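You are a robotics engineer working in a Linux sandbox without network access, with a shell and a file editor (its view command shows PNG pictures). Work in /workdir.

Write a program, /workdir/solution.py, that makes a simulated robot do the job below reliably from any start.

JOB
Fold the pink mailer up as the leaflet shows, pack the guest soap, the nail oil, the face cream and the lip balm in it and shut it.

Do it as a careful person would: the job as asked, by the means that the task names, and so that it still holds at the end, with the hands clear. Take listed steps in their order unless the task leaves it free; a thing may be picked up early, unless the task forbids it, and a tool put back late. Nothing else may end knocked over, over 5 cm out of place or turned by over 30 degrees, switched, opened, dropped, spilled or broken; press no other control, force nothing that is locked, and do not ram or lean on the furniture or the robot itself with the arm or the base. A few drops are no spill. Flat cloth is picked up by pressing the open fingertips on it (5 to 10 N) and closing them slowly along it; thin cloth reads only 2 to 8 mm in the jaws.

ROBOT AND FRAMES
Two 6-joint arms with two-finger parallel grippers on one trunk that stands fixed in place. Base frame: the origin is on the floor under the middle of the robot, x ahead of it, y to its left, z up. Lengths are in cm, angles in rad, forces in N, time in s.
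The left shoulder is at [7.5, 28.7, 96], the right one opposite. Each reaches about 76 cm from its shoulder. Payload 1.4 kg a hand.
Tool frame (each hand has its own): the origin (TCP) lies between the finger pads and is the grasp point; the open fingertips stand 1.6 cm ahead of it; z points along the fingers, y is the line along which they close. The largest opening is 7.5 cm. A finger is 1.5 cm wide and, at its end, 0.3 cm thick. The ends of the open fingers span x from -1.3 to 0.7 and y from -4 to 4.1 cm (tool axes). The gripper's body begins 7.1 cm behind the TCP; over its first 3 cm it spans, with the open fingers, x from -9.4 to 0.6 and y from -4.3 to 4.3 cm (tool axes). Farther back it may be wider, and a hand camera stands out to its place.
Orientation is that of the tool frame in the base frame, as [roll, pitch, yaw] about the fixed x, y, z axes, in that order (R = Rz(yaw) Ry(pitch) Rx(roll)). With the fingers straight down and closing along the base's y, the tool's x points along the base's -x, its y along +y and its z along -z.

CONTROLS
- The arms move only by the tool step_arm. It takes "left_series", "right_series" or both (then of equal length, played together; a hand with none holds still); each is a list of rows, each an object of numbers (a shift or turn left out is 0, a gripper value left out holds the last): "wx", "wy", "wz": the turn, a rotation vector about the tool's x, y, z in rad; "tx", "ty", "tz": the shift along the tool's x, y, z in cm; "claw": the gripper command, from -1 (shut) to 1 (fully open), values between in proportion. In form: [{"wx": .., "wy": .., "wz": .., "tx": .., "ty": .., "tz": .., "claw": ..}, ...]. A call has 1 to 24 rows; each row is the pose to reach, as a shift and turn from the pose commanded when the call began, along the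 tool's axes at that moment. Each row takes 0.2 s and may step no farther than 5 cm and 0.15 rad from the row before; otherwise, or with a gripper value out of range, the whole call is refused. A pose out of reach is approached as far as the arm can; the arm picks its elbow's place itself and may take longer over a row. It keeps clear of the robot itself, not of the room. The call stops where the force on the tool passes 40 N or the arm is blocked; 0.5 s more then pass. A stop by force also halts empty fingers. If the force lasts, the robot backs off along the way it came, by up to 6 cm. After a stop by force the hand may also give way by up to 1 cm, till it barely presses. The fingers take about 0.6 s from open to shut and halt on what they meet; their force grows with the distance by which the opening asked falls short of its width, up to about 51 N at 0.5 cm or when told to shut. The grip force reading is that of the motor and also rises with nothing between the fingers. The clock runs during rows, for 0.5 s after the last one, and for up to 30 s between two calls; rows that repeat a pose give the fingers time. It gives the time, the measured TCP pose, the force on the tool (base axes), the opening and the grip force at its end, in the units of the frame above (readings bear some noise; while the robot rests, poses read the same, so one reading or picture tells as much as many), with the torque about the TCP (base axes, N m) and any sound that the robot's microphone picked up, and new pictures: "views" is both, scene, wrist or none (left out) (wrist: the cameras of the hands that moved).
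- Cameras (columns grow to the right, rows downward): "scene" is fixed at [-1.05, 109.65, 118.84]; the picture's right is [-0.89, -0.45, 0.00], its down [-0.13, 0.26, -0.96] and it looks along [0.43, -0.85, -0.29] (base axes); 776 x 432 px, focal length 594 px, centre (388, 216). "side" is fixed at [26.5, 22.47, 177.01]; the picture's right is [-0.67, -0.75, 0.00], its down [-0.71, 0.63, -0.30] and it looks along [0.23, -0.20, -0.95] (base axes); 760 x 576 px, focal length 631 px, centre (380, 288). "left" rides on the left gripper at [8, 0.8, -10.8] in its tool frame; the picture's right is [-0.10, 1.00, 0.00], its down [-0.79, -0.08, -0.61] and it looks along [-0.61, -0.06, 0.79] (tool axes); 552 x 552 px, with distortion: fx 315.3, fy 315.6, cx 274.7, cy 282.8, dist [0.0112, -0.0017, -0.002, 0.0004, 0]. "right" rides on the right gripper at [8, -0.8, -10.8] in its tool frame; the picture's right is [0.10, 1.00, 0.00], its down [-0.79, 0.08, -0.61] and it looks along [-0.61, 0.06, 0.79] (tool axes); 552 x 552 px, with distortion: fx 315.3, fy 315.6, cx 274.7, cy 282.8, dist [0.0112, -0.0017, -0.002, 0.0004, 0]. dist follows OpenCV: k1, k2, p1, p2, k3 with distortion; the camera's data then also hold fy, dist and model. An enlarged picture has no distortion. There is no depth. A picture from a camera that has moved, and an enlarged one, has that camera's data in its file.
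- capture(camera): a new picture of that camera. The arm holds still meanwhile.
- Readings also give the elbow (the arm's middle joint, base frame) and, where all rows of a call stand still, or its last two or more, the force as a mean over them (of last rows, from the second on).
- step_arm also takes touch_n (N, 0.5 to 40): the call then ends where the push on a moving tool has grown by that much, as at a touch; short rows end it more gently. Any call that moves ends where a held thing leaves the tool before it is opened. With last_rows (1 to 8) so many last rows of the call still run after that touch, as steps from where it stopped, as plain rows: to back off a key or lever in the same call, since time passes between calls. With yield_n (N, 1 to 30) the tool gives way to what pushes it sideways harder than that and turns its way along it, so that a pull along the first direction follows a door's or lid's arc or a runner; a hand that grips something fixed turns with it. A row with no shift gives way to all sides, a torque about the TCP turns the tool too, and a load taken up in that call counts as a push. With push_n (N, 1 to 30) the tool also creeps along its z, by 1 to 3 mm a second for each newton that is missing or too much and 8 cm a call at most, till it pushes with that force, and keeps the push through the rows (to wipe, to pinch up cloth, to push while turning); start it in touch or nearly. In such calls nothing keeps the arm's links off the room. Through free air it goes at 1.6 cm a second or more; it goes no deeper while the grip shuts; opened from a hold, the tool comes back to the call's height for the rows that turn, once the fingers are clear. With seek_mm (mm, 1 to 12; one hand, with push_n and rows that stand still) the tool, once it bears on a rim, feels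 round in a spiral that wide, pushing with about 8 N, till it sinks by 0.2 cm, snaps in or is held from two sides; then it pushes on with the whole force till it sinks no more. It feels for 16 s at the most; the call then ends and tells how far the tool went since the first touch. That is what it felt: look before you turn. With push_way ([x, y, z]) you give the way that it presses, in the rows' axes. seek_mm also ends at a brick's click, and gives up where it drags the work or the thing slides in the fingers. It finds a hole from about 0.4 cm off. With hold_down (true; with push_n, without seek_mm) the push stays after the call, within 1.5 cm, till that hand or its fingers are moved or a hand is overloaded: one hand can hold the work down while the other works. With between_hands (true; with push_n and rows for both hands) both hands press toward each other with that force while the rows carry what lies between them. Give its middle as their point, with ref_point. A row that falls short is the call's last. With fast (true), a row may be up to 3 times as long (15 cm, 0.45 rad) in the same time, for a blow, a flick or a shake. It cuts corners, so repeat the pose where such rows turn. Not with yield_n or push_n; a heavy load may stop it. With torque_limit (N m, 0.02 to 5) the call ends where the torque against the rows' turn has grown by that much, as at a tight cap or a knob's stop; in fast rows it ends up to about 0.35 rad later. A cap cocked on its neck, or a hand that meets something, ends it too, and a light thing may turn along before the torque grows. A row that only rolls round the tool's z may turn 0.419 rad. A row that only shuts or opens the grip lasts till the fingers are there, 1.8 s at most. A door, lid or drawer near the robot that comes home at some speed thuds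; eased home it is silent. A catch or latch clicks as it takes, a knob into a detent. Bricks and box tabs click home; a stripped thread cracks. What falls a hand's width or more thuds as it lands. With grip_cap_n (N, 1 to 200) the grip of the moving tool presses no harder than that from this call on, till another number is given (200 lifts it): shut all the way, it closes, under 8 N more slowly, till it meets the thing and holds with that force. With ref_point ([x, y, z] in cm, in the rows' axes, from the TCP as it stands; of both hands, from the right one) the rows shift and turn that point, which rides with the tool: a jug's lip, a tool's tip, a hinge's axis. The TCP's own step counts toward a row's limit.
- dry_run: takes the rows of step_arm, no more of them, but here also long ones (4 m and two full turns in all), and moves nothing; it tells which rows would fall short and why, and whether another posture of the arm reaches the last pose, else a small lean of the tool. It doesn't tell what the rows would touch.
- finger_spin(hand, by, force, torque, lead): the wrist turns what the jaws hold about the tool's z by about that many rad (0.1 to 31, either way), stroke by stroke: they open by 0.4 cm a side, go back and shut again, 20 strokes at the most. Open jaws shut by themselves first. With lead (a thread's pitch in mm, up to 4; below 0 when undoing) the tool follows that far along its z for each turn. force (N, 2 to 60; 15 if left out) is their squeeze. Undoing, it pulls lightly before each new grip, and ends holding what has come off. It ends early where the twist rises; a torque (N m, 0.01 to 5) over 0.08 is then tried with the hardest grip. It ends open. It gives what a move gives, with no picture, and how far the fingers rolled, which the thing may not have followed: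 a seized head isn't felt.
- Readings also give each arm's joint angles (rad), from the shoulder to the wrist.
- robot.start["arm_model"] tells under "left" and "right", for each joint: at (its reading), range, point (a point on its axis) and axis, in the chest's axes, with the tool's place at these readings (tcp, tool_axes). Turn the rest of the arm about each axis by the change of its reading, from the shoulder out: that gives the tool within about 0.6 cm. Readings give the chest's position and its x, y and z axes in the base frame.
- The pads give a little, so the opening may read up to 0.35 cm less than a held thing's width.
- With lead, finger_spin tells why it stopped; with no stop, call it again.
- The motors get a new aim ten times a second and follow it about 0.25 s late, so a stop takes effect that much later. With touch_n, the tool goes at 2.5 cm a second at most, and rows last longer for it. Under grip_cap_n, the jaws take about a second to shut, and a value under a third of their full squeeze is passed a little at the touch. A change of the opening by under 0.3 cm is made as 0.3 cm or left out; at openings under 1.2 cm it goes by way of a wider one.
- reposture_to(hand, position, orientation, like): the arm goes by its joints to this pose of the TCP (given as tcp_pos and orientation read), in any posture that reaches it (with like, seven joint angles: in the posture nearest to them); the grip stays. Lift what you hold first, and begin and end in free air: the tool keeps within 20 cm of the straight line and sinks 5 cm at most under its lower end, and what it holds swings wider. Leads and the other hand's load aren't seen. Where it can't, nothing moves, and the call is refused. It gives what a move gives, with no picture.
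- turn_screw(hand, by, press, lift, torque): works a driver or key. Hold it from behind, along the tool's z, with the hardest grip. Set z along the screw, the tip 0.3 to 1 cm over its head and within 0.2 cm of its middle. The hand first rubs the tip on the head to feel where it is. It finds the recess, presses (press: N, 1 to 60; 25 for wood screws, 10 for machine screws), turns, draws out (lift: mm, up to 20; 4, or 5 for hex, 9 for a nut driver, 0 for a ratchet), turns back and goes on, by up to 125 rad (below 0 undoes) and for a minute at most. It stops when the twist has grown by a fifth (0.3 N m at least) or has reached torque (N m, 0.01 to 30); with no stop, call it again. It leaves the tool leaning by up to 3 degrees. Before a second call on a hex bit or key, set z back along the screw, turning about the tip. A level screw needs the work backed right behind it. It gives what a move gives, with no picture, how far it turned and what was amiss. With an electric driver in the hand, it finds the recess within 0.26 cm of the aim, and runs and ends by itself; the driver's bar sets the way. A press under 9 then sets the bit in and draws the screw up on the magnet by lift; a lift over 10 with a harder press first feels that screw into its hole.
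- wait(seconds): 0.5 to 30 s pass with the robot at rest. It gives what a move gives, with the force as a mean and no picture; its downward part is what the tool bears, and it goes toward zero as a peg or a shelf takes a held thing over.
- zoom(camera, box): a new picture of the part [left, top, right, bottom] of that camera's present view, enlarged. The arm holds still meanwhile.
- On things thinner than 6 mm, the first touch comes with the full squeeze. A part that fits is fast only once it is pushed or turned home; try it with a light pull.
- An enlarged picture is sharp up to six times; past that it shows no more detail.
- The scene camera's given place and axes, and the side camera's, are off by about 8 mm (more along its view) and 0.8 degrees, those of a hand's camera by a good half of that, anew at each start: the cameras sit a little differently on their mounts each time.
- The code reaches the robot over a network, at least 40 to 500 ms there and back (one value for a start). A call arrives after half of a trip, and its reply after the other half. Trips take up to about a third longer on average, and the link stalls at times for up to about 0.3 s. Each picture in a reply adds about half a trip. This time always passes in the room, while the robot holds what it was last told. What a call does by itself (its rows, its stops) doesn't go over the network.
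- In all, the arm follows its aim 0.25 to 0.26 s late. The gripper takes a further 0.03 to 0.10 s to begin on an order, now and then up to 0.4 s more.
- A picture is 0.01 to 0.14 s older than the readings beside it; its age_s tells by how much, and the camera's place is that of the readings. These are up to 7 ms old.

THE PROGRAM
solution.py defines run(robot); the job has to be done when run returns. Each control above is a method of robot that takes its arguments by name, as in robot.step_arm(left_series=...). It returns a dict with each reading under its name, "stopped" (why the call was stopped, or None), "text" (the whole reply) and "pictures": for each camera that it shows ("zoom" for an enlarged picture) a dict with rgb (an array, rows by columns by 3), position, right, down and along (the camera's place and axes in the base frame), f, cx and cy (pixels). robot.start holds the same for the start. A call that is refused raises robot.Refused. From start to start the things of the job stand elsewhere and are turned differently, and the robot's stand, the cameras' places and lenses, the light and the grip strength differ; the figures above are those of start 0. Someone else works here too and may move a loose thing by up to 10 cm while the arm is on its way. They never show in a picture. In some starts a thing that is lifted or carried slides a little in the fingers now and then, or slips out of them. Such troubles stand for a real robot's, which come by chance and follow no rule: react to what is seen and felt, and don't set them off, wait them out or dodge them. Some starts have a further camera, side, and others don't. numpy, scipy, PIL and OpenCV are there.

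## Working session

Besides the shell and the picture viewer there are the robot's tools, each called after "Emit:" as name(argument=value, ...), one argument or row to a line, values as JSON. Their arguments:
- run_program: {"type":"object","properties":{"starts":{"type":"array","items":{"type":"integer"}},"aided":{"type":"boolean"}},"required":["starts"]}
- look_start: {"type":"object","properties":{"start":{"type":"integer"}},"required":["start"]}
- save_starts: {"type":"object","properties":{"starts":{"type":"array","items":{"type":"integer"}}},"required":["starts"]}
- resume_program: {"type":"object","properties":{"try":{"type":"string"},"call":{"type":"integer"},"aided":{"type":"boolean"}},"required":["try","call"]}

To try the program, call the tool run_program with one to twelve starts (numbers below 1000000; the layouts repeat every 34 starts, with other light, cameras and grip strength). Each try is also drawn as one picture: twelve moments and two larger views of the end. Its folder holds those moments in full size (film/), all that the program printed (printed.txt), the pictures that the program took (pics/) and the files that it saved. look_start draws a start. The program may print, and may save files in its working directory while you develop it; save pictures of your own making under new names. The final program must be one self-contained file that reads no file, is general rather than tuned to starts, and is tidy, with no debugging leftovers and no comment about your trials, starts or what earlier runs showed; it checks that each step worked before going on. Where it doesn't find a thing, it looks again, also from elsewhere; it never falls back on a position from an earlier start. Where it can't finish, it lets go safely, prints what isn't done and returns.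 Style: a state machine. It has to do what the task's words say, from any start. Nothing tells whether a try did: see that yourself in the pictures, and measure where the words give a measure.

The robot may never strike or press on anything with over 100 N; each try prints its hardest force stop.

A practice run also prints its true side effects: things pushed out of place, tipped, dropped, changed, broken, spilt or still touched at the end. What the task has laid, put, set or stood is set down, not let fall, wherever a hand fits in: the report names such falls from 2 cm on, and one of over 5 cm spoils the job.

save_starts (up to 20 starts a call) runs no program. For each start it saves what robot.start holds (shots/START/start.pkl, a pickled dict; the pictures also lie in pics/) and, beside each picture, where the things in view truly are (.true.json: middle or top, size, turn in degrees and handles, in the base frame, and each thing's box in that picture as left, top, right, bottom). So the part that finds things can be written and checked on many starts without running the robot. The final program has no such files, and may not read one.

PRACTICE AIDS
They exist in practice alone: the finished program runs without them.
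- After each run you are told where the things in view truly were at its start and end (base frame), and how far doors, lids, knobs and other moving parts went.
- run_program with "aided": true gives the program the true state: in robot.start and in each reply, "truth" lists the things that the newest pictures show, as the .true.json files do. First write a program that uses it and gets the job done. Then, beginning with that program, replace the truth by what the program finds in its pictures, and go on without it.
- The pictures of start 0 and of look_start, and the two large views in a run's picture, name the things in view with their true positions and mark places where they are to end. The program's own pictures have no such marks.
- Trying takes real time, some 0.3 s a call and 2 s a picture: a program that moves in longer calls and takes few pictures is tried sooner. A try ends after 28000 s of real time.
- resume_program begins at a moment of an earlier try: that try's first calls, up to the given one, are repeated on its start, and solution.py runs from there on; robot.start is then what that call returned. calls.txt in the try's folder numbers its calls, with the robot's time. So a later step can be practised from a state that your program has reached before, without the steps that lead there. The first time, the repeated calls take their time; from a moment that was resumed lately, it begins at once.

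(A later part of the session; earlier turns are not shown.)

Emit:
run_program(
  starts=[7,9,10,11,14,16,46],
  aided=true,
)

```text
start 7: the program ran to its end; ended at 1644 s after 562 calls; force stops 0; side effects: none; picture: runs/057_start7/film.png
truly, at the start (base frame, cm): pink mailer middle [45.3, 10.2, 74.1], turned -49.0 degrees; guest soap middle [54.6, -28.1, 75.6], turned -134.0 degrees; pink mailer inside top [45.6, 10.4, 74.3], turned -49.0 degrees; nail oil middle [41.6, -27.2, 75.8], turned -134.0 degrees; face cream middle [48.5, -34.4, 75.9], turned -134.0 degrees; lip balm middle [47.6, -21.0, 75.4], turned -134.0 degrees; pink mailer left front ear middle [31.4, 13.2, 74.1], turned to -0.0 degrees (shut 90.0, open 0.0); pink mailer front wall middle [38.9, 4.5, 74.1], turned to 0.0 degrees (shut 90.0, open 0.0); pink mailer left outer wall middle [37.2, 19.4, 74.1], turned to -0.0 degrees (shut 90.0, open 0.0); pink mailer left wall top middle [35.1, 21.8, 74.1], turned to 0.0 degrees (shut 90.0, open 0.0); pink mailer left inner wall middle [33.0, 24.2, 74.1], turned to 0.0 degrees (shut 90.0, open 0.0); pink mailer right front ear middle [46.6, -4.0, 74.1], turned to -0.0 degrees (shut 90.0, open 0.0); pink mailer left back ear middle [44.0, 24.4, 74.1], turned to 0.0 degrees (shut 90.0, open 0.0); pink mailer right outer wall middle [53.4, 1.0, 74.1], turned to -0.0 degrees (shut 90.0, open 0.0); pink mailer back wall middle [51.7, 15.8, 74.1], turned to -0.0 degrees (shut 90.0, open 0.0); pink mailer right wall top middle [55.5, -1.5, 74.1], turned to 0.0 degrees (shut 90.0, open 0.0)
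truly, at the end (base frame, cm): pink mailer middle [35.5, 6.4, 74.1], turned -77.0 degrees; guest soap middle [34.3, 6.2, 75.3], turned -77.0 degrees; nail oil middle [38.1, 7.1, 75.5], turned -78.0 degrees; face cream middle [35.4, 11.9, 75.6], turned 12.0 degrees; lip balm middle [37.7, 1.8, 75.1], turned -9.0 degrees; gift goods board middle [48.1, -27.7, 74.3], turned -134.0 degrees; pink mailer left wall top middle [33.4, 15.2, 79.9], turned to 92.7 degrees (shut 90.0, open 0.0); pink mailer left outer wall middle [33.3, 15.6, 77.1], turned to 89.5 degrees (shut 90.0, open 0.0); pink mailer right wall top middle [37.5, -2.3, 79.9], turned to 92.8 degrees (shut 90.0, open 0.0); pink mailer left front ear middle [30.3, 14.5, 77.0], turned to 89.5 degrees (shut 90.0, open 0.0); pink mailer left lid wing middle [33.6, 14.5, 77.6], turned to 88.9 degrees (shut 90.0, open 0.0); pink mailer left inner wall middle [33.5, 14.9, 77.1], turned to 86.6 degrees (shut 90.0, open 0.0); pink mailer left back ear middle [36.4, 15.9, 76.9], turned to 89.5 degrees (shut 90.0, open 0.0); pink mailer right front ear middle [34.4, -3.1, 77.0], turned to 89.5 degrees (shut 90.0, open 0.0); pink mailer right outer wall middle [37.6, -2.7, 77.1], turned to 89.5 degrees (shut 90.0, open 0.0); pink mailer right lid wing middle [37.3, -1.5, 77.6], turned to 91.0 degrees (shut 90.0, open 0.0)
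truly, parts that move: pink mailer left front ear turns from 90 (shut) to 0 (open) degrees: -0 at the start, -1 to 142.4 on the way, 89.5 at the end; pink mailer front wall turns from 90 (shut) to 0 (open) degrees: 0 at the start, -1.3 to 135.1 on the way, 89.2 at the end; pink mailer left outer wall turns from 90 (shut) to 0 (open) degrees: -0 at the start, -0 to 90.5 on the way, 89.5 at the end; pink mailer left wall top turns from 90 (shut) to 0 (open) degrees: 0 at the start, 0 to 97.9 on the way, 92.7 at the end; pink mailer left inner wall turns from 90 (shut) to 0 (open) degrees: 0 at the start, 0 to 121 on the way, 86.6 at the end; pink mailer right front ear turns from 90 (shut) to 0 (open) degrees: -0 at the start, -1.1 to 145 on the way, 89.5 at the end; pink mailer left back ear turns from 90 (shut) to 0 (open) degrees: 0 at the start, -1.2 to 137.6 on the way, 89.5 at the end; pink mailer right outer wall turns from 90 (shut) to 0 (open) degrees: -0 at the start, -0 to 90.4 on the way, 89.5 at the end
The mailer is folded, packed and shut.

start 9: the program ran to its end; ended at 1870 s after 588 calls; force stops 0; side effects: none; picture: runs/057_start9/film.png
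truly, at the start (base frame, cm): pink mailer middle [41.1, 20.5, 74.1], turned -91.0 degrees; guest soap middle [58.4, -25.8, 75.6], turned 163.0 degrees; pink mailer inside top [41.5, 20.5, 74.3], turned -91.0 degrees; nail oil middle [53.4, -13.7, 75.8], turned 163.0 degrees; face cream middle [50.1, -23.2, 75.9], turned 163.0 degrees; lip balm middle [61.7, -16.3, 75.4], turned 163.0 degrees; pink mailer front wall middle [32.6, 20.6, 74.1], turned to 0.0 degrees (shut 90.0, open 0.0); pink mailer right front ear middle [32.5, 9.1, 74.1], turned to -0.0 degrees (shut 90.0, open 0.0); pink mailer right outer wall middle [40.9, 8.2, 74.1], turned to -0.0 degrees (shut 90.0, open 0.0); pink mailer right wall top middle [40.9, 5.0, 74.1], turned to 0.0 degrees (shut 90.0, open 0.0); pink mailer back wall middle [49.7, 20.3, 74.1], turned to -0.0 degrees (shut 90.0, open 0.0); pink mailer right back ear middle [49.4, 8.9, 74.1], turned to 0.0 degrees (shut 90.0, open 0.0); pink mailer right inner wall middle [40.9, 1.8, 74.1], turned to 0.0 degrees (shut 90.0, open 0.0); pink mailer left front ear middle [32.9, 32.1, 74.1], turned to -0.0 degrees (shut 90.0, open 0.0); pink mailer left outer wall middle [41.3, 32.7, 74.1], turned to -0.0 degrees (shut 90.0, open 0.0); pink mailer left wall top middle [41.3, 35.9, 74.1], turned to 0.0 degrees (shut 90.0, open 0.0)
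truly, at the end (base frame, cm): pink mailer middle [32.5, 4.7, 74.1], turned -76.0 degrees; guest soap middle [34.2, 4.8, 75.3], turned 104.0 degrees; pink mailer inside top [32.9, 4.8, 74.3], turned -76.0 degrees; nail oil middle [30.6, 4.0, 75.5], turned 103.0 degrees; face cream middle [32.4, 10.2, 75.6], turned -168.0 degrees; lip balm middle [34.4, -0.1, 75.1], turned -120.0 degrees; pink mailer right wall top middle [34.6, -4.1, 79.9], turned to 93.4 degrees (shut 90.0, open 0.0); pink mailer right front ear middle [31.5, -4.8, 77.0], turned to 89.5 degrees (shut 90.0, open 0.0); pink mailer left wall top middle [30.4, 13.4, 79.9], turned to 93.6 degrees (shut 90.0, open 0.0); pink mailer right outer wall middle [34.7, -4.4, 77.1], turned to 89.5 degrees (shut 90.0, open 0.0); pink mailer right lid wing middle [34.5, -3.3, 77.6], turned to 89.7 degrees (shut 90.0, open 0.0); pink mailer right inner wall middle [34.6, -3.7, 77.1], turned to 85.9 degrees (shut 90.0, open 0.0); pink mailer left outer wall middle [30.3, 13.8, 77.1], turned to 89.5 degrees (shut 90.0, open 0.0); pink mailer right back ear middle [37.7, -3.3, 76.9], turned to 89.5 degrees (shut 90.0, open 0.0); pink mailer left back ear middle [33.4, 14.2, 76.9], turned to 89.5 degrees (shut 90.0, open 0.0); gift goods board middle [55.9, -19.7, 74.3], turned 163.0 degrees
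truly, parts that move: pink mailer front wall turns from 90 (shut) to 0 (open) degrees: 0 at the start, -2.6 to 134.4 on the way, 89.2 at the end; pink mailer right front ear turns from 90 (shut) to 0 (open) degrees: -0 at the start, -0.4 to 149.5 on the way, 89.5 at the end; pink mailer right outer wall turns from 90 (shut) to 0 (open) degrees: -0 at the start, -0.1 to 90.4 on the way, 89.5 at the end; pink mailer right wall top turns from 90 (shut) to 0 (open) degrees: 0 at the start, -0.2 to 94.7 on the way, 93.4 at the end; pink mailer back wall turns from 90 (shut) to 0 (open) degrees: -0 at the start, -0 to 91.3 on the way, 91.2 at the end; pink mailer right back ear turns from 90 (shut) to 0 (open) degrees: 0 at the start, -2.3 to 138.2 on the way, 89.5 at the end; pink mailer right inner wall turns from 90 (shut) to 0 (open) degrees: 0 at the start, -0.3 to 110.6 on the way, 85.9 at the end; pink mailer left front ear turns from 90 (shut) to 0 (open) degrees: -0 at the start, -0.3 to 148.2 on the way, 89.5 at the end
The mailer is folded, packed and shut.

start 10: the program ran to its end; ended at 3219 s after 929 calls; force stops 0; side effects: none; picture: runs/057_start10/film.png
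truly, at the start (base frame, cm): pink mailer middle [44.2, 32.1, 74.1], turned -66.0 degrees; guest soap middle [45.5, -12.7, 75.6], turned 3.0 degrees; pink mailer inside top [44.5, 32.3, 74.3], turned -66.0 degrees; nail oil middle [54.4, -22.3, 75.8], turned 3.0 degrees; face cream middle [54.2, -12.3, 75.9], turned 3.0 degrees; lip balm middle [45.7, -22.7, 75.4], turned 3.0 degrees; pink mailer right front ear middle [41.1, 18.2, 74.1], turned to -0.0 degrees (shut 90.0, open 0.0); pink mailer front wall middle [36.4, 28.7, 74.1], turned to 0.0 degrees (shut 90.0, open 0.0); pink mailer right outer wall middle [49.1, 20.9, 74.1], turned to -0.0 degrees (shut 90.0, open 0.0); pink mailer right wall top middle [50.4, 18.0, 74.1], turned to 0.0 degrees (shut 90.0, open 0.0); pink mailer right inner wall middle [51.7, 15.0, 74.1], turned to 0.0 degrees (shut 90.0, open 0.0); pink mailer right back ear middle [56.5, 25.0, 74.1], turned to 0.0 degrees (shut 90.0, open 0.0); pink mailer left front ear middle [31.9, 39.3, 74.1], turned to -0.0 degrees (shut 90.0, open 0.0); pink mailer back wall middle [52.0, 35.6, 74.1], turned to -0.0 degrees (shut 90.0, open 0.0); pink mailer left outer wall middle [39.3, 43.4, 74.1], turned to -0.0 degrees (shut 90.0, open 0.0); pink mailer left wall top middle [38.0, 46.3, 74.1], turned to 0.0 degrees (shut 90.0, open 0.0)
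truly, at the end (base frame, cm): pink mailer middle [37.9, 21.0, 74.1], turned -92.0 degrees; guest soap middle [45.5, -12.7, 75.6], turned 3.0 degrees; pink mailer inside top [38.3, 21.0, 74.3], turned -92.0 degrees; nail oil middle [54.4, -22.3, 75.8], turned 3.0 degrees; face cream middle [54.2, -12.3, 75.9], turned 3.0 degrees; lip balm middle [45.7, -22.7, 75.4], turned 3.0 degrees; pink mailer left lid wing middle [44.1, 31.1, 85.5], turned to -0.3 degrees (shut 90.0, open 0.0); pink mailer left wall top middle [38.2, 30.0, 79.9], turned to 92.7 degrees (shut 90.0, open 0.0); pink mailer tuck flap middle [43.9, 20.8, 93.5], turned to -0.1 degrees (shut 90.0, open 0.0); pink mailer left front ear middle [35.1, 30.1, 76.9], turned to 89.5 degrees (shut 90.0, open 0.0); pink mailer left outer wall middle [38.2, 30.3, 77.1], turned to 89.5 degrees (shut 90.0, open 0.0); pink mailer left inner wall middle [38.1, 29.6, 77.1], turned to 86.6 degrees (shut 90.0, open 0.0); pink mailer left back ear middle [41.4, 29.9, 77.0], turned to 89.5 degrees (shut 90.0, open 0.0); pink mailer lid middle [43.8, 20.8, 85.4], turned to 0.2 degrees (shut 90.0, open 0.0); pink mailer front wall middle [32.3, 21.1, 77.0], turned to 91.2 degrees (shut 90.0, open 0.0); gift goods board middle [49.9, -17.5, 74.3], turned 3.0 degrees
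truly, parts that move: pink mailer right front ear turns from 90 (shut) to 0 (open) degrees: -0 at the start, -5.1 to 144.3 on the way, 67.5 at the end; pink mailer front wall turns from 90 (shut) to 0 (open) degrees: 0 at the start, 0 to 137.2 on the way, 91.2 at the end; pink mailer right outer wall turns from 90 (shut) to 0 (open) degrees: -0 at the start, -0 to 90.4 on the way, 4 at the end; pink mailer right wall top turns from 90 (shut) to 0 (open) degrees: 0 at the start, -0.2 to 99.6 on the way, 66.9 at the end; pink mailer right inner wall turns from 90 (shut) to 0 (open) degrees: 0 at the start, 0 to 111.7 on the way, 54.6 at the end; pink mailer right back ear turns from 90 (shut) to 0 (open) degrees: 0 at the start, -3 to 142.4 on the way, 84.6 at the end; pink mailer left front ear turns from 90 (shut) to 0 (open) degrees: -0 at the start, -5.1 to 144.5 on the way, 89.5 at the end; pink mailer back wall turns from 90 (shut) to 0 (open) degrees: -0 at the start, -0 to 89.3 on the way, 88.7 at the end
Stopped at roll_sides (a move was cut short: stopped in row 13 (right hand): the arm was blocked; the commanded pose is now the measured one): the mailer is not folded up; the guest soap is not packed; the nail oil is not packed; the face cream is not packed; the lip balm is not packed; the mailer is not shut.

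start 11: the program ran to its end; ended at 1592 s after 564 calls; force stops 0; side effects: none; picture: runs/057_start11/film.png
truly, at the start (base frame, cm): pink mailer middle [49.3, 16.5, 74.1], turned -82.0 degrees; guest soap middle [48.6, -25.7, 75.6], turned -115.0 degrees; pink mailer inside top [49.7, 16.5, 74.3], turned -82.0 degrees; nail oil middle [35.9, -29.1, 75.8], turned -115.0 degrees; face cream middle [44.9, -33.6, 75.9], turned -115.0 degrees; lip balm middle [39.6, -21.3, 75.4], turned -115.0 degrees; pink mailer right front ear middle [42.6, 3.9, 74.1], turned to -0.0 degrees (shut 90.0, open 0.0); pink mailer front wall middle [40.9, 15.3, 74.1], turned to 0.0 degrees (shut 90.0, open 0.0); gift goods board middle [42.3, -27.4, 74.3], turned -115.0 degrees; pink mailer right outer wall middle [51.0, 4.4, 74.1], turned to -0.0 degrees (shut 90.0, open 0.0); pink mailer right wall top middle [51.5, 1.2, 74.1], turned to 0.0 degrees (shut 90.0, open 0.0); pink mailer right inner wall middle [52.0, -2.0, 74.1], turned to 0.0 degrees (shut 90.0, open 0.0); pink mailer left front ear middle [39.3, 26.6, 74.1], turned to -0.0 degrees (shut 90.0, open 0.0); pink mailer right back ear middle [59.3, 6.3, 74.1], turned to 0.0 degrees (shut 90.0, open 0.0); pink mailer left outer wall middle [47.6, 28.6, 74.1], turned to -0.0 degrees (shut 90.0, open 0.0); pink mailer back wall middle [57.8, 17.7, 74.1], turned to -0.0 degrees (shut 90.0, open 0.0)
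truly, at the end (base frame, cm): pink mailer middle [41.5, 5.5, 74.1], turned -56.0 degrees; guest soap middle [40.5, 4.9, 75.3], turned -55.0 degrees; pink mailer inside top [41.9, 5.8, 74.3], turned -56.0 degrees; nail oil middle [43.7, 7.3, 75.5], turned -54.0 degrees; face cream middle [40.1, 12.1, 75.6], turned -25.0 degrees; lip balm middle [45.2, 2.5, 75.1], turned 1.0 degrees; gift goods board middle [42.3, -27.4, 74.3], turned -115.0 degrees; pink mailer left wall top middle [36.5, 13.0, 79.9], turned to 92.8 degrees (shut 90.0, open 0.0)
truly, parts that move: pink mailer right front ear turns from 90 (shut) to 0 (open) degrees: -0 at the start, -0 to 145.3 on the way, 89.5 at the end; pink mailer front wall turns from 90 (shut) to 0 (open) degrees: 0 at the start, -0.5 to 133.2 on the way, 89.1 at the end; pink mailer right outer wall turns from 90 (shut) to 0 (open) degrees: -0 at the start, -0 to 90.4 on the way, 89.6 at the end; pink mailer right wall top turns from 90 (shut) to 0 (open) degrees: 0 at the start, -0.3 to 99.1 on the way, 94.6 at the end; pink mailer right inner wall turns from 90 (shut) to 0 (open) degrees: 0 at the start, 0 to 111.2 on the way, 84.7 at the end; pink mailer left front ear turns from 90 (shut) to 0 (open) degrees: -0 at the start, -0 to 144 on the way, 89.5 at the end; pink mailer right back ear turns from 90 (shut) to 0 (open) degrees: 0 at the start, -2.6 to 140.1 on the way, 89.5 at the end; pink mailer left outer wall turns from 90 (shut) to 0 (open) degrees: -0 at the start, -0 to 90.5 on the way, 89.5 at the end
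The mailer is folded, packed and shut.

start 14: the program ran to its end; ended at 2227 s after 536 calls; force stops 0; side effects: none; picture: runs/057_start14/film.png
truly, at the start (base frame, cm): pink mailer middle [45.2, 18.6, 74.2], turned -46.0 degrees; guest soap middle [31.6, -21.1, 75.6], turned 80.0 degrees; pink mailer inside top [45.5, 18.9, 74.3], turned -46.0 degrees; nail oil middle [42.9, -14.5, 75.8], turned 80.0 degrees; face cream middle [33.1, -12.6, 75.9], turned 80.0 degrees; lip balm middle [41.4, -23.1, 75.4], turned 80.0 degrees; gift goods board middle [37.2, -17.8, 74.3], turned 80.0 degrees; pink mailer front wall middle [39.1, 12.7, 74.2], turned to 0.0 degrees (shut 90.0, open 0.0); pink mailer left front ear middle [31.2, 21.0, 74.2], turned to 0.0 degrees (shut 90.0, open 0.0); pink mailer left outer wall middle [36.7, 27.4, 74.2], turned to 0.0 degrees (shut 90.0, open 0.0); pink mailer left wall top middle [34.4, 29.7, 74.2], turned to 0.0 degrees (shut 90.0, open 0.0); pink mailer right front ear middle [47.1, 4.5, 74.2], turned to -0.0 degrees (shut 90.0, open 0.0); pink mailer left inner wall middle [32.2, 32.0, 74.2], turned to 0.0 degrees (shut 90.0, open 0.0); pink mailer right outer wall middle [53.7, 9.8, 74.2], turned to -0.0 degrees (shut 90.0, open 0.0); pink mailer left back ear middle [43.3, 32.7, 74.2], turned to -0.0 degrees (shut 90.0, open 0.0); pink mailer back wall middle [51.4, 24.6, 74.2], turned to 0.3 degrees (shut 90.0, open 0.0)
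truly, at the end (base frame, cm): pink mailer middle [37.5, 19.8, 74.1], turned -90.0 degrees; guest soap middle [31.6, -21.1, 75.6], turned 80.0 degrees; pink mailer inside top [37.9, 19.8, 74.3], turned -90.0 degrees; nail oil middle [42.9, -14.5, 75.8], turned 80.0 degrees; face cream middle [33.1, -12.6, 75.9], turned 80.0 degrees; lip balm middle [41.4, -23.1, 75.4], turned 80.0 degrees; pink mailer left inner wall middle [37.6, 37.3, 78.6], turned to 1.1 degrees (shut 90.0, open 0.0); pink mailer left wall top middle [37.6, 34.6, 77.0], turned to 1.0 degrees (shut 90.0, open 0.0); pink mailer left lid wing middle [46.2, 29.8, 85.1], turned to 29.2 degrees (shut 90.0, open 0.0); pink mailer left front ear middle [33.4, 28.9, 77.6], turned to 87.7 degrees (shut 90.0, open 0.0); gift goods board middle [37.2, -17.8, 74.3], turned 80.0 degrees; pink mailer left outer wall middle [37.6, 31.7, 75.5], turned to 27.9 degrees (shut 90.0, open 0.0); pink mailer left back ear middle [42.0, 29.1, 77.7], turned to 82.5 degrees (shut 90.0, open 0.0); pink mailer tuck flap middle [49.6, 19.7, 92.3], turned to 1.0 degrees (shut 90.0, open 0.0); pink mailer front wall middle [30.9, 19.9, 76.9], turned to 71.8 degrees (shut 90.0, open 0.0); pink mailer lid middle [47.1, 19.7, 84.7], turned to 4.7 degrees (shut 90.0, open 0.0)
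truly, parts that move: pink mailer front wall turns from 90 (shut) to 0 (open) degrees: 0 at the start, -1 to 136.6 on the way, 71.8 at the end; pink mailer left front ear turns from 90 (shut) to 0 (open) degrees: 0 at the start, -2.6 to 148.9 on the way, 87.7 at the end; pink mailer left outer wall turns from 90 (shut) to 0 (open) degrees: 0 at the start, -1.5 to 57.1 on the way, 27.9 at the end; pink mailer left wall top turns from 90 (shut) to 0 (open) degrees: 0 at the start, -1.3 to 1 on the way, 1 at the end; pink mailer right front ear turns from 90 (shut) to 0 (open) degrees: -0 at the start, -2.7 to 146.7 on the way, 86.5 at the end; pink mailer left inner wall turns from 90 (shut) to 0 (open) degrees: 0 at the start, -1.3 to 1.1 on the way, 1.1 at the end; pink mailer right outer wall turns from 90 (shut) to 0 (open) degrees: -0 at the start, -0.2 to 58.1 on the way, 29.7 at the end; pink mailer left back ear turns from 90 (shut) to 0 (open) degrees: -0 at the start, -0 to 140.2 on the way, 82.5 at the end
Stopped at roll_sides (the hands cannot get at the mailer): the mailer is not folded up; the guest soap is not packed; the nail oil is not packed; the face cream is not packed; the lip balm is not packed; the mailer is not shut.

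start 16: the program ran to its end; ended at 1716 s after 594 calls; force stops 0; side effects: none; picture: runs/057_start16/film.png
truly, at the start (base frame, cm): pink mailer middle [38.5, 13.6, 74.1], turned -104.0 degrees; guest soap middle [33.3, -39.4, 75.6], turned 157.0 degrees; pink mailer inside top [38.9, 13.5, 74.3], turned -104.0 degrees; nail oil middle [29.4, -27.0, 75.8], turned 157.0 degrees; face cream middle [25.3, -36.1, 75.9], turned 157.0 degrees; lip balm middle [37.4, -30.3, 75.4], turned 157.0 degrees; pink mailer right front ear middle [27.7, 4.4, 74.1], turned to -0.0 degrees (shut 90.0, open 0.0); pink mailer right wall top middle [34.9, -1.4, 74.1], turned to 0.0 degrees (shut 90.0, open 0.0); pink mailer right outer wall middle [35.7, 1.7, 74.1], turned to -0.0 degrees (shut 90.0, open 0.0); pink mailer right inner wall middle [34.1, -4.5, 74.1], turned to 0.0 degrees (shut 90.0, open 0.0); gift goods board middle [31.3, -33.2, 74.3], turned 157.0 degrees; pink mailer front wall middle [30.3, 15.6, 74.1], turned to 0.0 degrees (shut 90.0, open 0.0); pink mailer right back ear middle [44.0, 0.5, 74.1], turned to 0.0 degrees (shut 90.0, open 0.0); pink mailer back wall middle [46.9, 11.6, 74.1], turned to -0.0 degrees (shut 90.0, open 0.0); pink mailer right lid wing middle [52.7, -0.4, 74.1], turned to 0.0 degrees (shut 90.0, open 0.0); pink mailer left front ear middle [33.1, 26.8, 74.1], turned to -0.0 degrees (shut 90.0, open 0.0)
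truly, at the end (base frame, cm): pink mailer middle [34.1, 6.0, 74.1], turned -63.0 degrees; guest soap middle [32.8, 5.1, 75.3], turned -62.0 degrees; pink mailer inside top [34.5, 6.1, 74.3], turned -63.0 degrees; nail oil middle [36.2, 6.8, 75.5], turned -68.0 degrees; face cream middle [31.9, 10.6, 75.6], turned -172.0 degrees; lip balm middle [37.6, 2.4, 75.1], turned 4.0 degrees; gift goods board middle [31.3, -33.2, 74.3], turned 157.0 degrees; pink mailer left wall top middle [30.0, 14.0, 79.9], turned to 93.0 degrees (shut 90.0, open 0.0); pink mailer right wall top middle [38.2, -2.1, 79.9], turned to 92.8 degrees (shut 90.0, open 0.0); pink mailer left back ear middle [32.8, 15.4, 76.9], turned to 89.5 degrees (shut 90.0, open 0.0); pink mailer left outer wall middle [29.9, 14.3, 77.1], turned to 89.5 degrees (shut 90.0, open 0.0); pink mailer left lid wing middle [30.4, 13.3, 77.6], turned to 88.9 degrees (shut 90.0, open 0.0); pink mailer left inner wall middle [30.2, 13.7, 77.1], turned to 86.3 degrees (shut 90.0, open 0.0); pink mailer left front ear middle [27.2, 12.6, 77.0], turned to 89.5 degrees (shut 90.0, open 0.0); pink mailer right outer wall middle [38.3, -2.4, 77.1], turned to 89.5 degrees (shut 90.0, open 0.0); pink mailer right lid wing middle [37.9, -1.4, 77.6], turned to 88.9 degrees (shut 90.0, open 0.0)
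truly, parts that move: pink mailer right front ear turns from 90 (shut) to 0 (open) degrees: -0 at the start, -0.4 to 145.1 on the way, 89.5 at the end; pink mailer right wall top turns from 90 (shut) to 0 (open) degrees: 0 at the start, 0 to 98.1 on the way, 92.8 at the end; pink mailer right outer wall turns from 90 (shut) to 0 (open) degrees: -0 at the start, -0.1 to 90.5 on the way, 89.5 at the end; pink mailer right inner wall turns from 90 (shut) to 0 (open) degrees: 0 at the start, -0.1 to 115.1 on the way, 86.5 at the end; pink mailer front wall turns from 90 (shut) to 0 (open) degrees: 0 at the start, -1.6 to 134.4 on the way, 89.1 at the end; pink mailer right back ear turns from 90 (shut) to 0 (open) degrees: 0 at the start, -3.1 to 142.1 on the way, 89.5 at the end; pink mailer back wall turns from 90 (shut) to 0 (open) degrees: -0 at the start, -0 to 91.3 on the way, 91.3 at the end; pink mailer right lid wing turns from 90 (shut) to 0 (open) degrees: 0 at the start, 0 to 147.2 on the way, 88.9 at the end
The mailer is folded, packed and shut.

start 46: the program ran to its end; ended at 1779 s after 629 calls; force stops 0; side effects: none; picture: runs/057_start46/film.png
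truly, at the start (base frame, cm): pink mailer middle [42.7, 6.5, 74.1], turned -107.0 degrees; guest soap middle [44.8, -35.4, 75.6], turned -140.0 degrees; pink mailer inside top [43.0, 6.4, 74.3], turned -107.0 degrees; nail oil middle [31.9, -33.1, 75.8], turned -140.0 degrees; face cream middle [38.1, -41.0, 75.9], turned -140.0 degrees; lip balm middle [38.6, -27.5, 75.4], turned -140.0 degrees; pink mailer right front ear middle [31.2, -1.9, 74.1], turned to -0.0 degrees (shut 90.0, open 0.0); pink mailer front wall middle [34.5, 9.1, 74.1], turned to 0.0 degrees (shut 90.0, open 0.0); pink mailer right outer wall middle [39.0, -5.2, 74.1], turned to -0.0 degrees (shut 90.0, open 0.0); pink mailer right wall top middle [38.0, -8.2, 74.1], turned to 0.0 degrees (shut 90.0, open 0.0); pink mailer right inner wall middle [37.1, -11.3, 74.1], turned to 0.0 degrees (shut 90.0, open 0.0); gift goods board middle [38.4, -34.2, 74.3], turned -140.0 degrees; pink mailer left front ear middle [38.1, 20.0, 74.1], turned to -0.0 degrees (shut 90.0, open 0.0); pink mailer right back ear middle [47.2, -6.9, 74.1], turned to 0.0 degrees (shut 90.0, open 0.0); pink mailer back wall middle [50.8, 4.0, 74.1], turned to -0.0 degrees (shut 90.0, open 0.0); pink mailer left outer wall middle [46.3, 18.2, 74.1], turned to -0.0 degrees (shut 90.0, open 0.0)
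truly, at the end (base frame, cm): pink mailer middle [34.9, 0.8, 74.1], turned -69.0 degrees; guest soap middle [33.9, 0.4, 75.3], turned -68.0 degrees; nail oil middle [37.4, 1.6, 75.5], turned -69.0 degrees; face cream middle [33.6, 5.9, 75.6], turned 21.0 degrees; lip balm middle [37.9, -3.4, 75.1], turned -66.0 degrees; gift goods board middle [38.4, -34.2, 74.3], turned -140.0 degrees; pink mailer right wall top middle [38.2, -7.6, 79.9], turned to 93.6 degrees (shut 90.0, open 0.0); pink mailer right front ear middle [35.2, -8.7, 77.0], turned to 89.5 degrees (shut 90.0, open 0.0); pink mailer right outer wall middle [38.3, -7.9, 77.1], turned to 89.5 degrees (shut 90.0, open 0.0); pink mailer right lid wing middle [38.0, -6.8, 77.6], turned to 89.2 degrees (shut 90.0, open 0.0); pink mailer right inner wall middle [38.1, -7.2, 77.1], turned to 85.7 degrees (shut 90.0, open 0.0); pink mailer right back ear middle [41.1, -6.4, 76.9], turned to 89.5 degrees (shut 90.0, open 0.0); pink mailer front wall middle [29.6, -1.2, 77.0], turned to 89.2 degrees (shut 90.0, open 0.0)
truly, parts that move: pink mailer right front ear turns from 90 (shut) to 0 (open) degrees: -0 at the start, -9.7 to 141.6 on the way, 89.5 at the end; pink mailer front wall turns from 90 (shut) to 0 (open) degrees: 0 at the start, -2.4 to 139.4 on the way, 89.2 at the end; pink mailer right outer wall turns from 90 (shut) to 0 (open) degrees: -0 at the start, -0 to 90.5 on the way, 89.5 at the end; pink mailer right wall top turns from 90 (shut) to 0 (open) degrees: 0 at the start, 0 to 98.1 on the way, 93.6 at the end; pink mailer right inner wall turns from 90 (shut) to 0 (open) degrees: 0 at the start, 0 to 114.9 on the way, 85.7 at the end; pink mailer left front ear turns from 90 (shut)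 to 0 (open) degrees: -0 at the start, -9.7 to 139.1 on the way, 89.5 at the end; pink mailer right back ear turns from 90 (shut) to 0 (open) degrees: 0 at the start, -1.3 to 144 on the way, 89.5 at the end; pink mailer back wall turns from 90 (shut) to 0 (open) degrees: -0 at the start, -0 to 91.3 on the way, 91.2 at the end
The mailer is folded, packed and shut.
```

```bash
cd /workdir && ls && wc -l src/*.py && python dev/sum.py 057 14
```

```text
__pycache__
dev
lb.sh
lg.sh
mk.sh
pics
rs.sh
runs
shots
solution.py
src
start0
tw.sh
   210 src/a_base.py
   166 src/b_box.py
   354 src/c_vision.py
    74 src/c_wares.py
   122 src/d_room.py
   250 src/e_rig.py
   528 src/f_strokes.py
   155 src/g_plan.py
   290 src/h_bench.py
   206 src/i_pack.py
   174 src/j_job.py
  2529 total
== 057_start14
SURVEY 52 true (45.20 18.60 44.0) (45.20 18.60 44.0) est (45.76 18.62 44.2) misfit 46 views 19 / 22 spots 0 edge 23.0 board [ 43. -19.  74.]
turning_page drag > 62  (39 11 79) 
[r-0.99 @62] T:73 right missed card; > 79  
turning_page drag > 89  (37 9 86) 
[r-0.53 @89] T:100 right missed card; > 106  
turning_page [r-0.47 @106] T:117 right missed card; > 123  lw=3
turning_page drag > 132  (35 9 91) 
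[r-0.64 @132] T:143 right missed card; > 149  front=3 lbe=3 lo=12 lt=30 li=24 ERR lo+13 lt+31 li+25
turning_page drag > 158  (39 7 83) 
[r-1.16 @158] T:168 right lost card; > 174  front=3 back=9
turning_page drag > 183  (40 7 74) back=6
[r-0.27 @183] > 205  back=35 front=62 lid=3
front [r-0.20 @205] > 222  front=83
back carry > 234  (37 17 21) front=80
[l-0.42 @234] > 254  front=77 back=49 lid=4 tuck=3 lw=30
back [l-0.39 @254] > 271  front=80 back=56 tuck=0
back [l-0.53 @271] > 289  
back [l-0.86 @289] > 306  
back carry > 318  (38 18 15) tuck=3
[l-0.45 @318] > 337  back=76 tuck=0
ear l front ear carry > 348  (45 16 8) 
[l-0.15 @348] > 362  lfe=90
ear l back ear [l-0.82 @362] > 376  front=76 back=68 lbe=84
ear r front ear [r-0.43 @376] > 389  front=73 rfe=88
ear r back ear carry > 400  (38 20 0) 
[r-1.06 @400] > 414  rbe=82
tilting l [l-0.08 @414] > 426  lo=28 rw=-4
tilting r [l-0.09 @426] > 438  ro=30
rolls l T:438 hands cannot get at mailer; > 442  lid=0 lt=3 rt=3
rolls l T:442 hands cannot get at mailer; > 446  rw=0 lid=3
rolls l T:446 hands cannot get at mailer; > 450  
rolls l T:450 hands cannot get at mailer; > 454  rw=-3
rolls l T:454 hands cannot get at mailer; > 458  rw=0
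rolls l T:458 hands cannot get at mailer; > 462  
rolls l T:462 hands cannot get at mailer; > 466  rt=0 rw=-3
rolls l T:466 hands cannot get at mailer; > 470  rt=3
rolls l T:470 hands cannot get at mailer; > 474  lt=0 rt=0 rw=0
rolls l T:474 hands cannot get at mailer; > 478  
rolls l T:478 hands cannot get at mailer; > 482  lid=0 rt=3 rw=-3
rolls l T:482 hands cannot get at mailer; > 486  rt=0 lid=3
rolls l T:486 hands cannot get at mailer; > 490  lid=0 rw=0 rt=3
rolls l T:490 hands cannot get at mailer; > 494  rt=0 lt=3
rolls l T:494 hands cannot get at mailer; > 498  lid=3 rt=3
rolls l T:498 hands cannot get at mailer; > 502  
rolls l T:502 hands cannot get at mailer; > 506  
   (x1 more)
rolls l T:510 hands cannot get at mailer; > 514  rw=-3
rolls l T:514 hands cannot get at mailer; > 518  rw=0
   (x3 more)
rolls l T:530 hands cannot get at mailer; > 534  lid=0
rolls l T:534 hands cannot get at mailer; END 536 2226.9 clicks 0 cpu 1765 {'left': array([0
```

```bash
cd /workdir && python dev/sum.py 057 10
```

```text
== 057_start10
SURVEY 54 true (44.16 32.14 23.7) (44.16 32.14 23.7) est (44.37 32.03 23.5) misfit 38 views 20 / 23 spots 0 edge 30.5 board [ 53. -16.  74.]
turning_page drag > 64  (40 27 19) 
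drag > 74  (39 21 -5) 
[l-0.51 @74] > 96  front=63 back=35
front [l-0.18 @96] > 114  front=82
back [l-0.27 @114] > 133  back=79
ear l front ear [l-0.28 @133] > 146  front=79 lfe=87
ear l back ear carry > 158  (44 18 22) 
[l-0.74 @158] > 171  back=72 lbe=86
ear r front ear [r-0.47 @171] > 185  front=73 lfe=89 rfe=85 ERR front-5
ear r back ear carry > 197  (42 23 -14) 
[r-0.48 @197] > 210  rbe=85
tilting l [l-0.01 @210] > 221  lo=30
tilting r [l-0.00 @221] > 233  ro=30
rolls l carry > 244  (40 13 -6) 
[l-1.79 @244] > 289  front=91 back=90 lo=51 ro=91 lt=50 li=57 rt=93 ri=86 ERR lt+13 li-12 rfe-6 rt+23 ri-23
ridge r carry > 301  (38 18 15)  ERR li-11 rfe-6 rbe-7 rt+24 ri-23
[r-0.06 @301] > 316  back=83 lt=36 li=70 ERR rfe-5 rbe-8 rt+23 ri-22
ridge l [l-0.62 @316] > 332  lt=46 li=66 ERR rfe-6 rt+23 ri-21
roll l [l-1.19 @332] > 351  (39 15 15) front=80 back=79 rfe=87 ro=51 rt=53 ri=62 tuck=-3
rolls l [l-2.79 @351] > 389  front=83 tuck=0 lt=52 li=61 ro=14 rt=43 ri=65 ERR lt+9 li-10 ri+7
rolls l [l-1.93 @389] T:409 right lost card; > 415  rt=58 ERR li-8
rolls l [l-2.33 @415] T:437 a move was cut short: stopped in row 13 (right hand): arm was blocked; commanded pose is now measured one; > 446  (38 14 10) lt=39 li=75 rfe=74 rbe=80 rt=62 ri=59 lid=-3 lw=3 ERR ri-6
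rolls l [l-2.78 @446] T:467 right lost card; > 473  (39 12 10) lid=0 lbe=86 lt=58 li=56 lw=0 rbe=84 ERR lt+15 li-16 rfe-11 ri-6
rolls l carry > 484  (42 16 25) lt=42 li=73 rfe=86 rt=67 ri=55 ERR ri-9
[l-2.92 @484] > 523  lt=51 li=62 rfe=50 rt=59 ri=51 lid=-3 ERR lt+8 li-8
rolls l [l-3.69 @523] T:543 right lost card; > 549  front=82 lbe=83 lt=56 li=58 rfe=68 rt=70 ERR lt+13 li-13 rt+14 ri-13
rolls r [r-3.24 @549] > 587  (44 14 27) lid=0 lt=50 li=63 rt=59 ri=45 ERR lt+8 li-8 ri-11
rolls r [r-3.14 @587] T:594 right lost card; > 600  lo=49 lt=56 li=60 rt=52 ri=70 ERR lt+14 li-12 ri+6
rolls r [r-3.41 @600] > 638  (47 15 15) front=68 back=74 lfe=83 lo=11 li=64 rfe=57 rbe=76 ERR li-9 rbe+8 ri+6
rolls l carry > 649  (42 15 22) rfe=54 ERR rbe+8
[l-3.91 @649] T:673 right lost card; > 681  front=82 back=78 lbe=83 lo=52 lt=44 li=68 rbe=85 rt=62 ri=60 ERR rfe-11 rt+6 ri-5
rolls r carry > 692  (42 13 11) rfe=67 rt=66 ri=57 ERR ri-8
[r-3.49 @692] > 730  (42 12 1) front=74 lfe=79 lbe=88 lo=9 lt=83 li=94 rbe=77 ro=6 rt=76 ri=47 ERR ro-7 rt+23 ri-16
rolls r carry > 741  (42 14 2) ro=11 rt=70 ERR ri-16
[r-2.96 @741] T:748 right lost card; > 754  front=78 lfe=84 li=98 ri=38 ERR lt+7 rfe+7 ri-14
rolls r [r-3.42 @754] T:761 right lost card; > 767  front=82 lo=15 rfe=63 ri=41 ERR rt+16 ri-14
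rolls l carry > 778  (43 17 29) lo=9 lt=71 ERR lt+21 li+26
[l-4.06 @778] > 819  front=83 back=88 lo=91 lt=93 li=86 rfe=48 rbe=85 rt=58 ri=48 ERR lt+19 li-19
ridge l [l-0.74 @819] <click, click> > 833  front=90 ro=0 ri=45 lid=-3 ERR lfe-5
ridge r [r-0.78 @833] T:841 right lost card; > 847  front=86 lid=0 rfe=73 rt=66 ro=3 ERR lfe-5 ri-9
ridge r [r-0.95 @847] T:855 right lost card; > 861  front=91 rfe=69 ro=0 ERR rt+11 ri-9
ridge r [r-1.43 @861] T:869 right lost card; > 875  rfe=73 ro=3 ERR lfe-5 ri-9
ridge r [r-1.62 @875] T:883 right lost card; > 889  ro=0 ERR lfe-5
ridge r carry > 900  (38 20 -4) ro=5 ERR rt+9 ri-6
[r-1.03 @900] T:908 right lost card; > 914  rfe=66 ro=0 rt=54 ri=42 ERR ri-5
ridge r [r-1.33 @914] T:922 a move was cut short: stopped in row 13 (right hand): arm was blocked; commanded pose is now measured one; END 929 3219.0 clicks 2 cpu 1022 {'left': array([0
```

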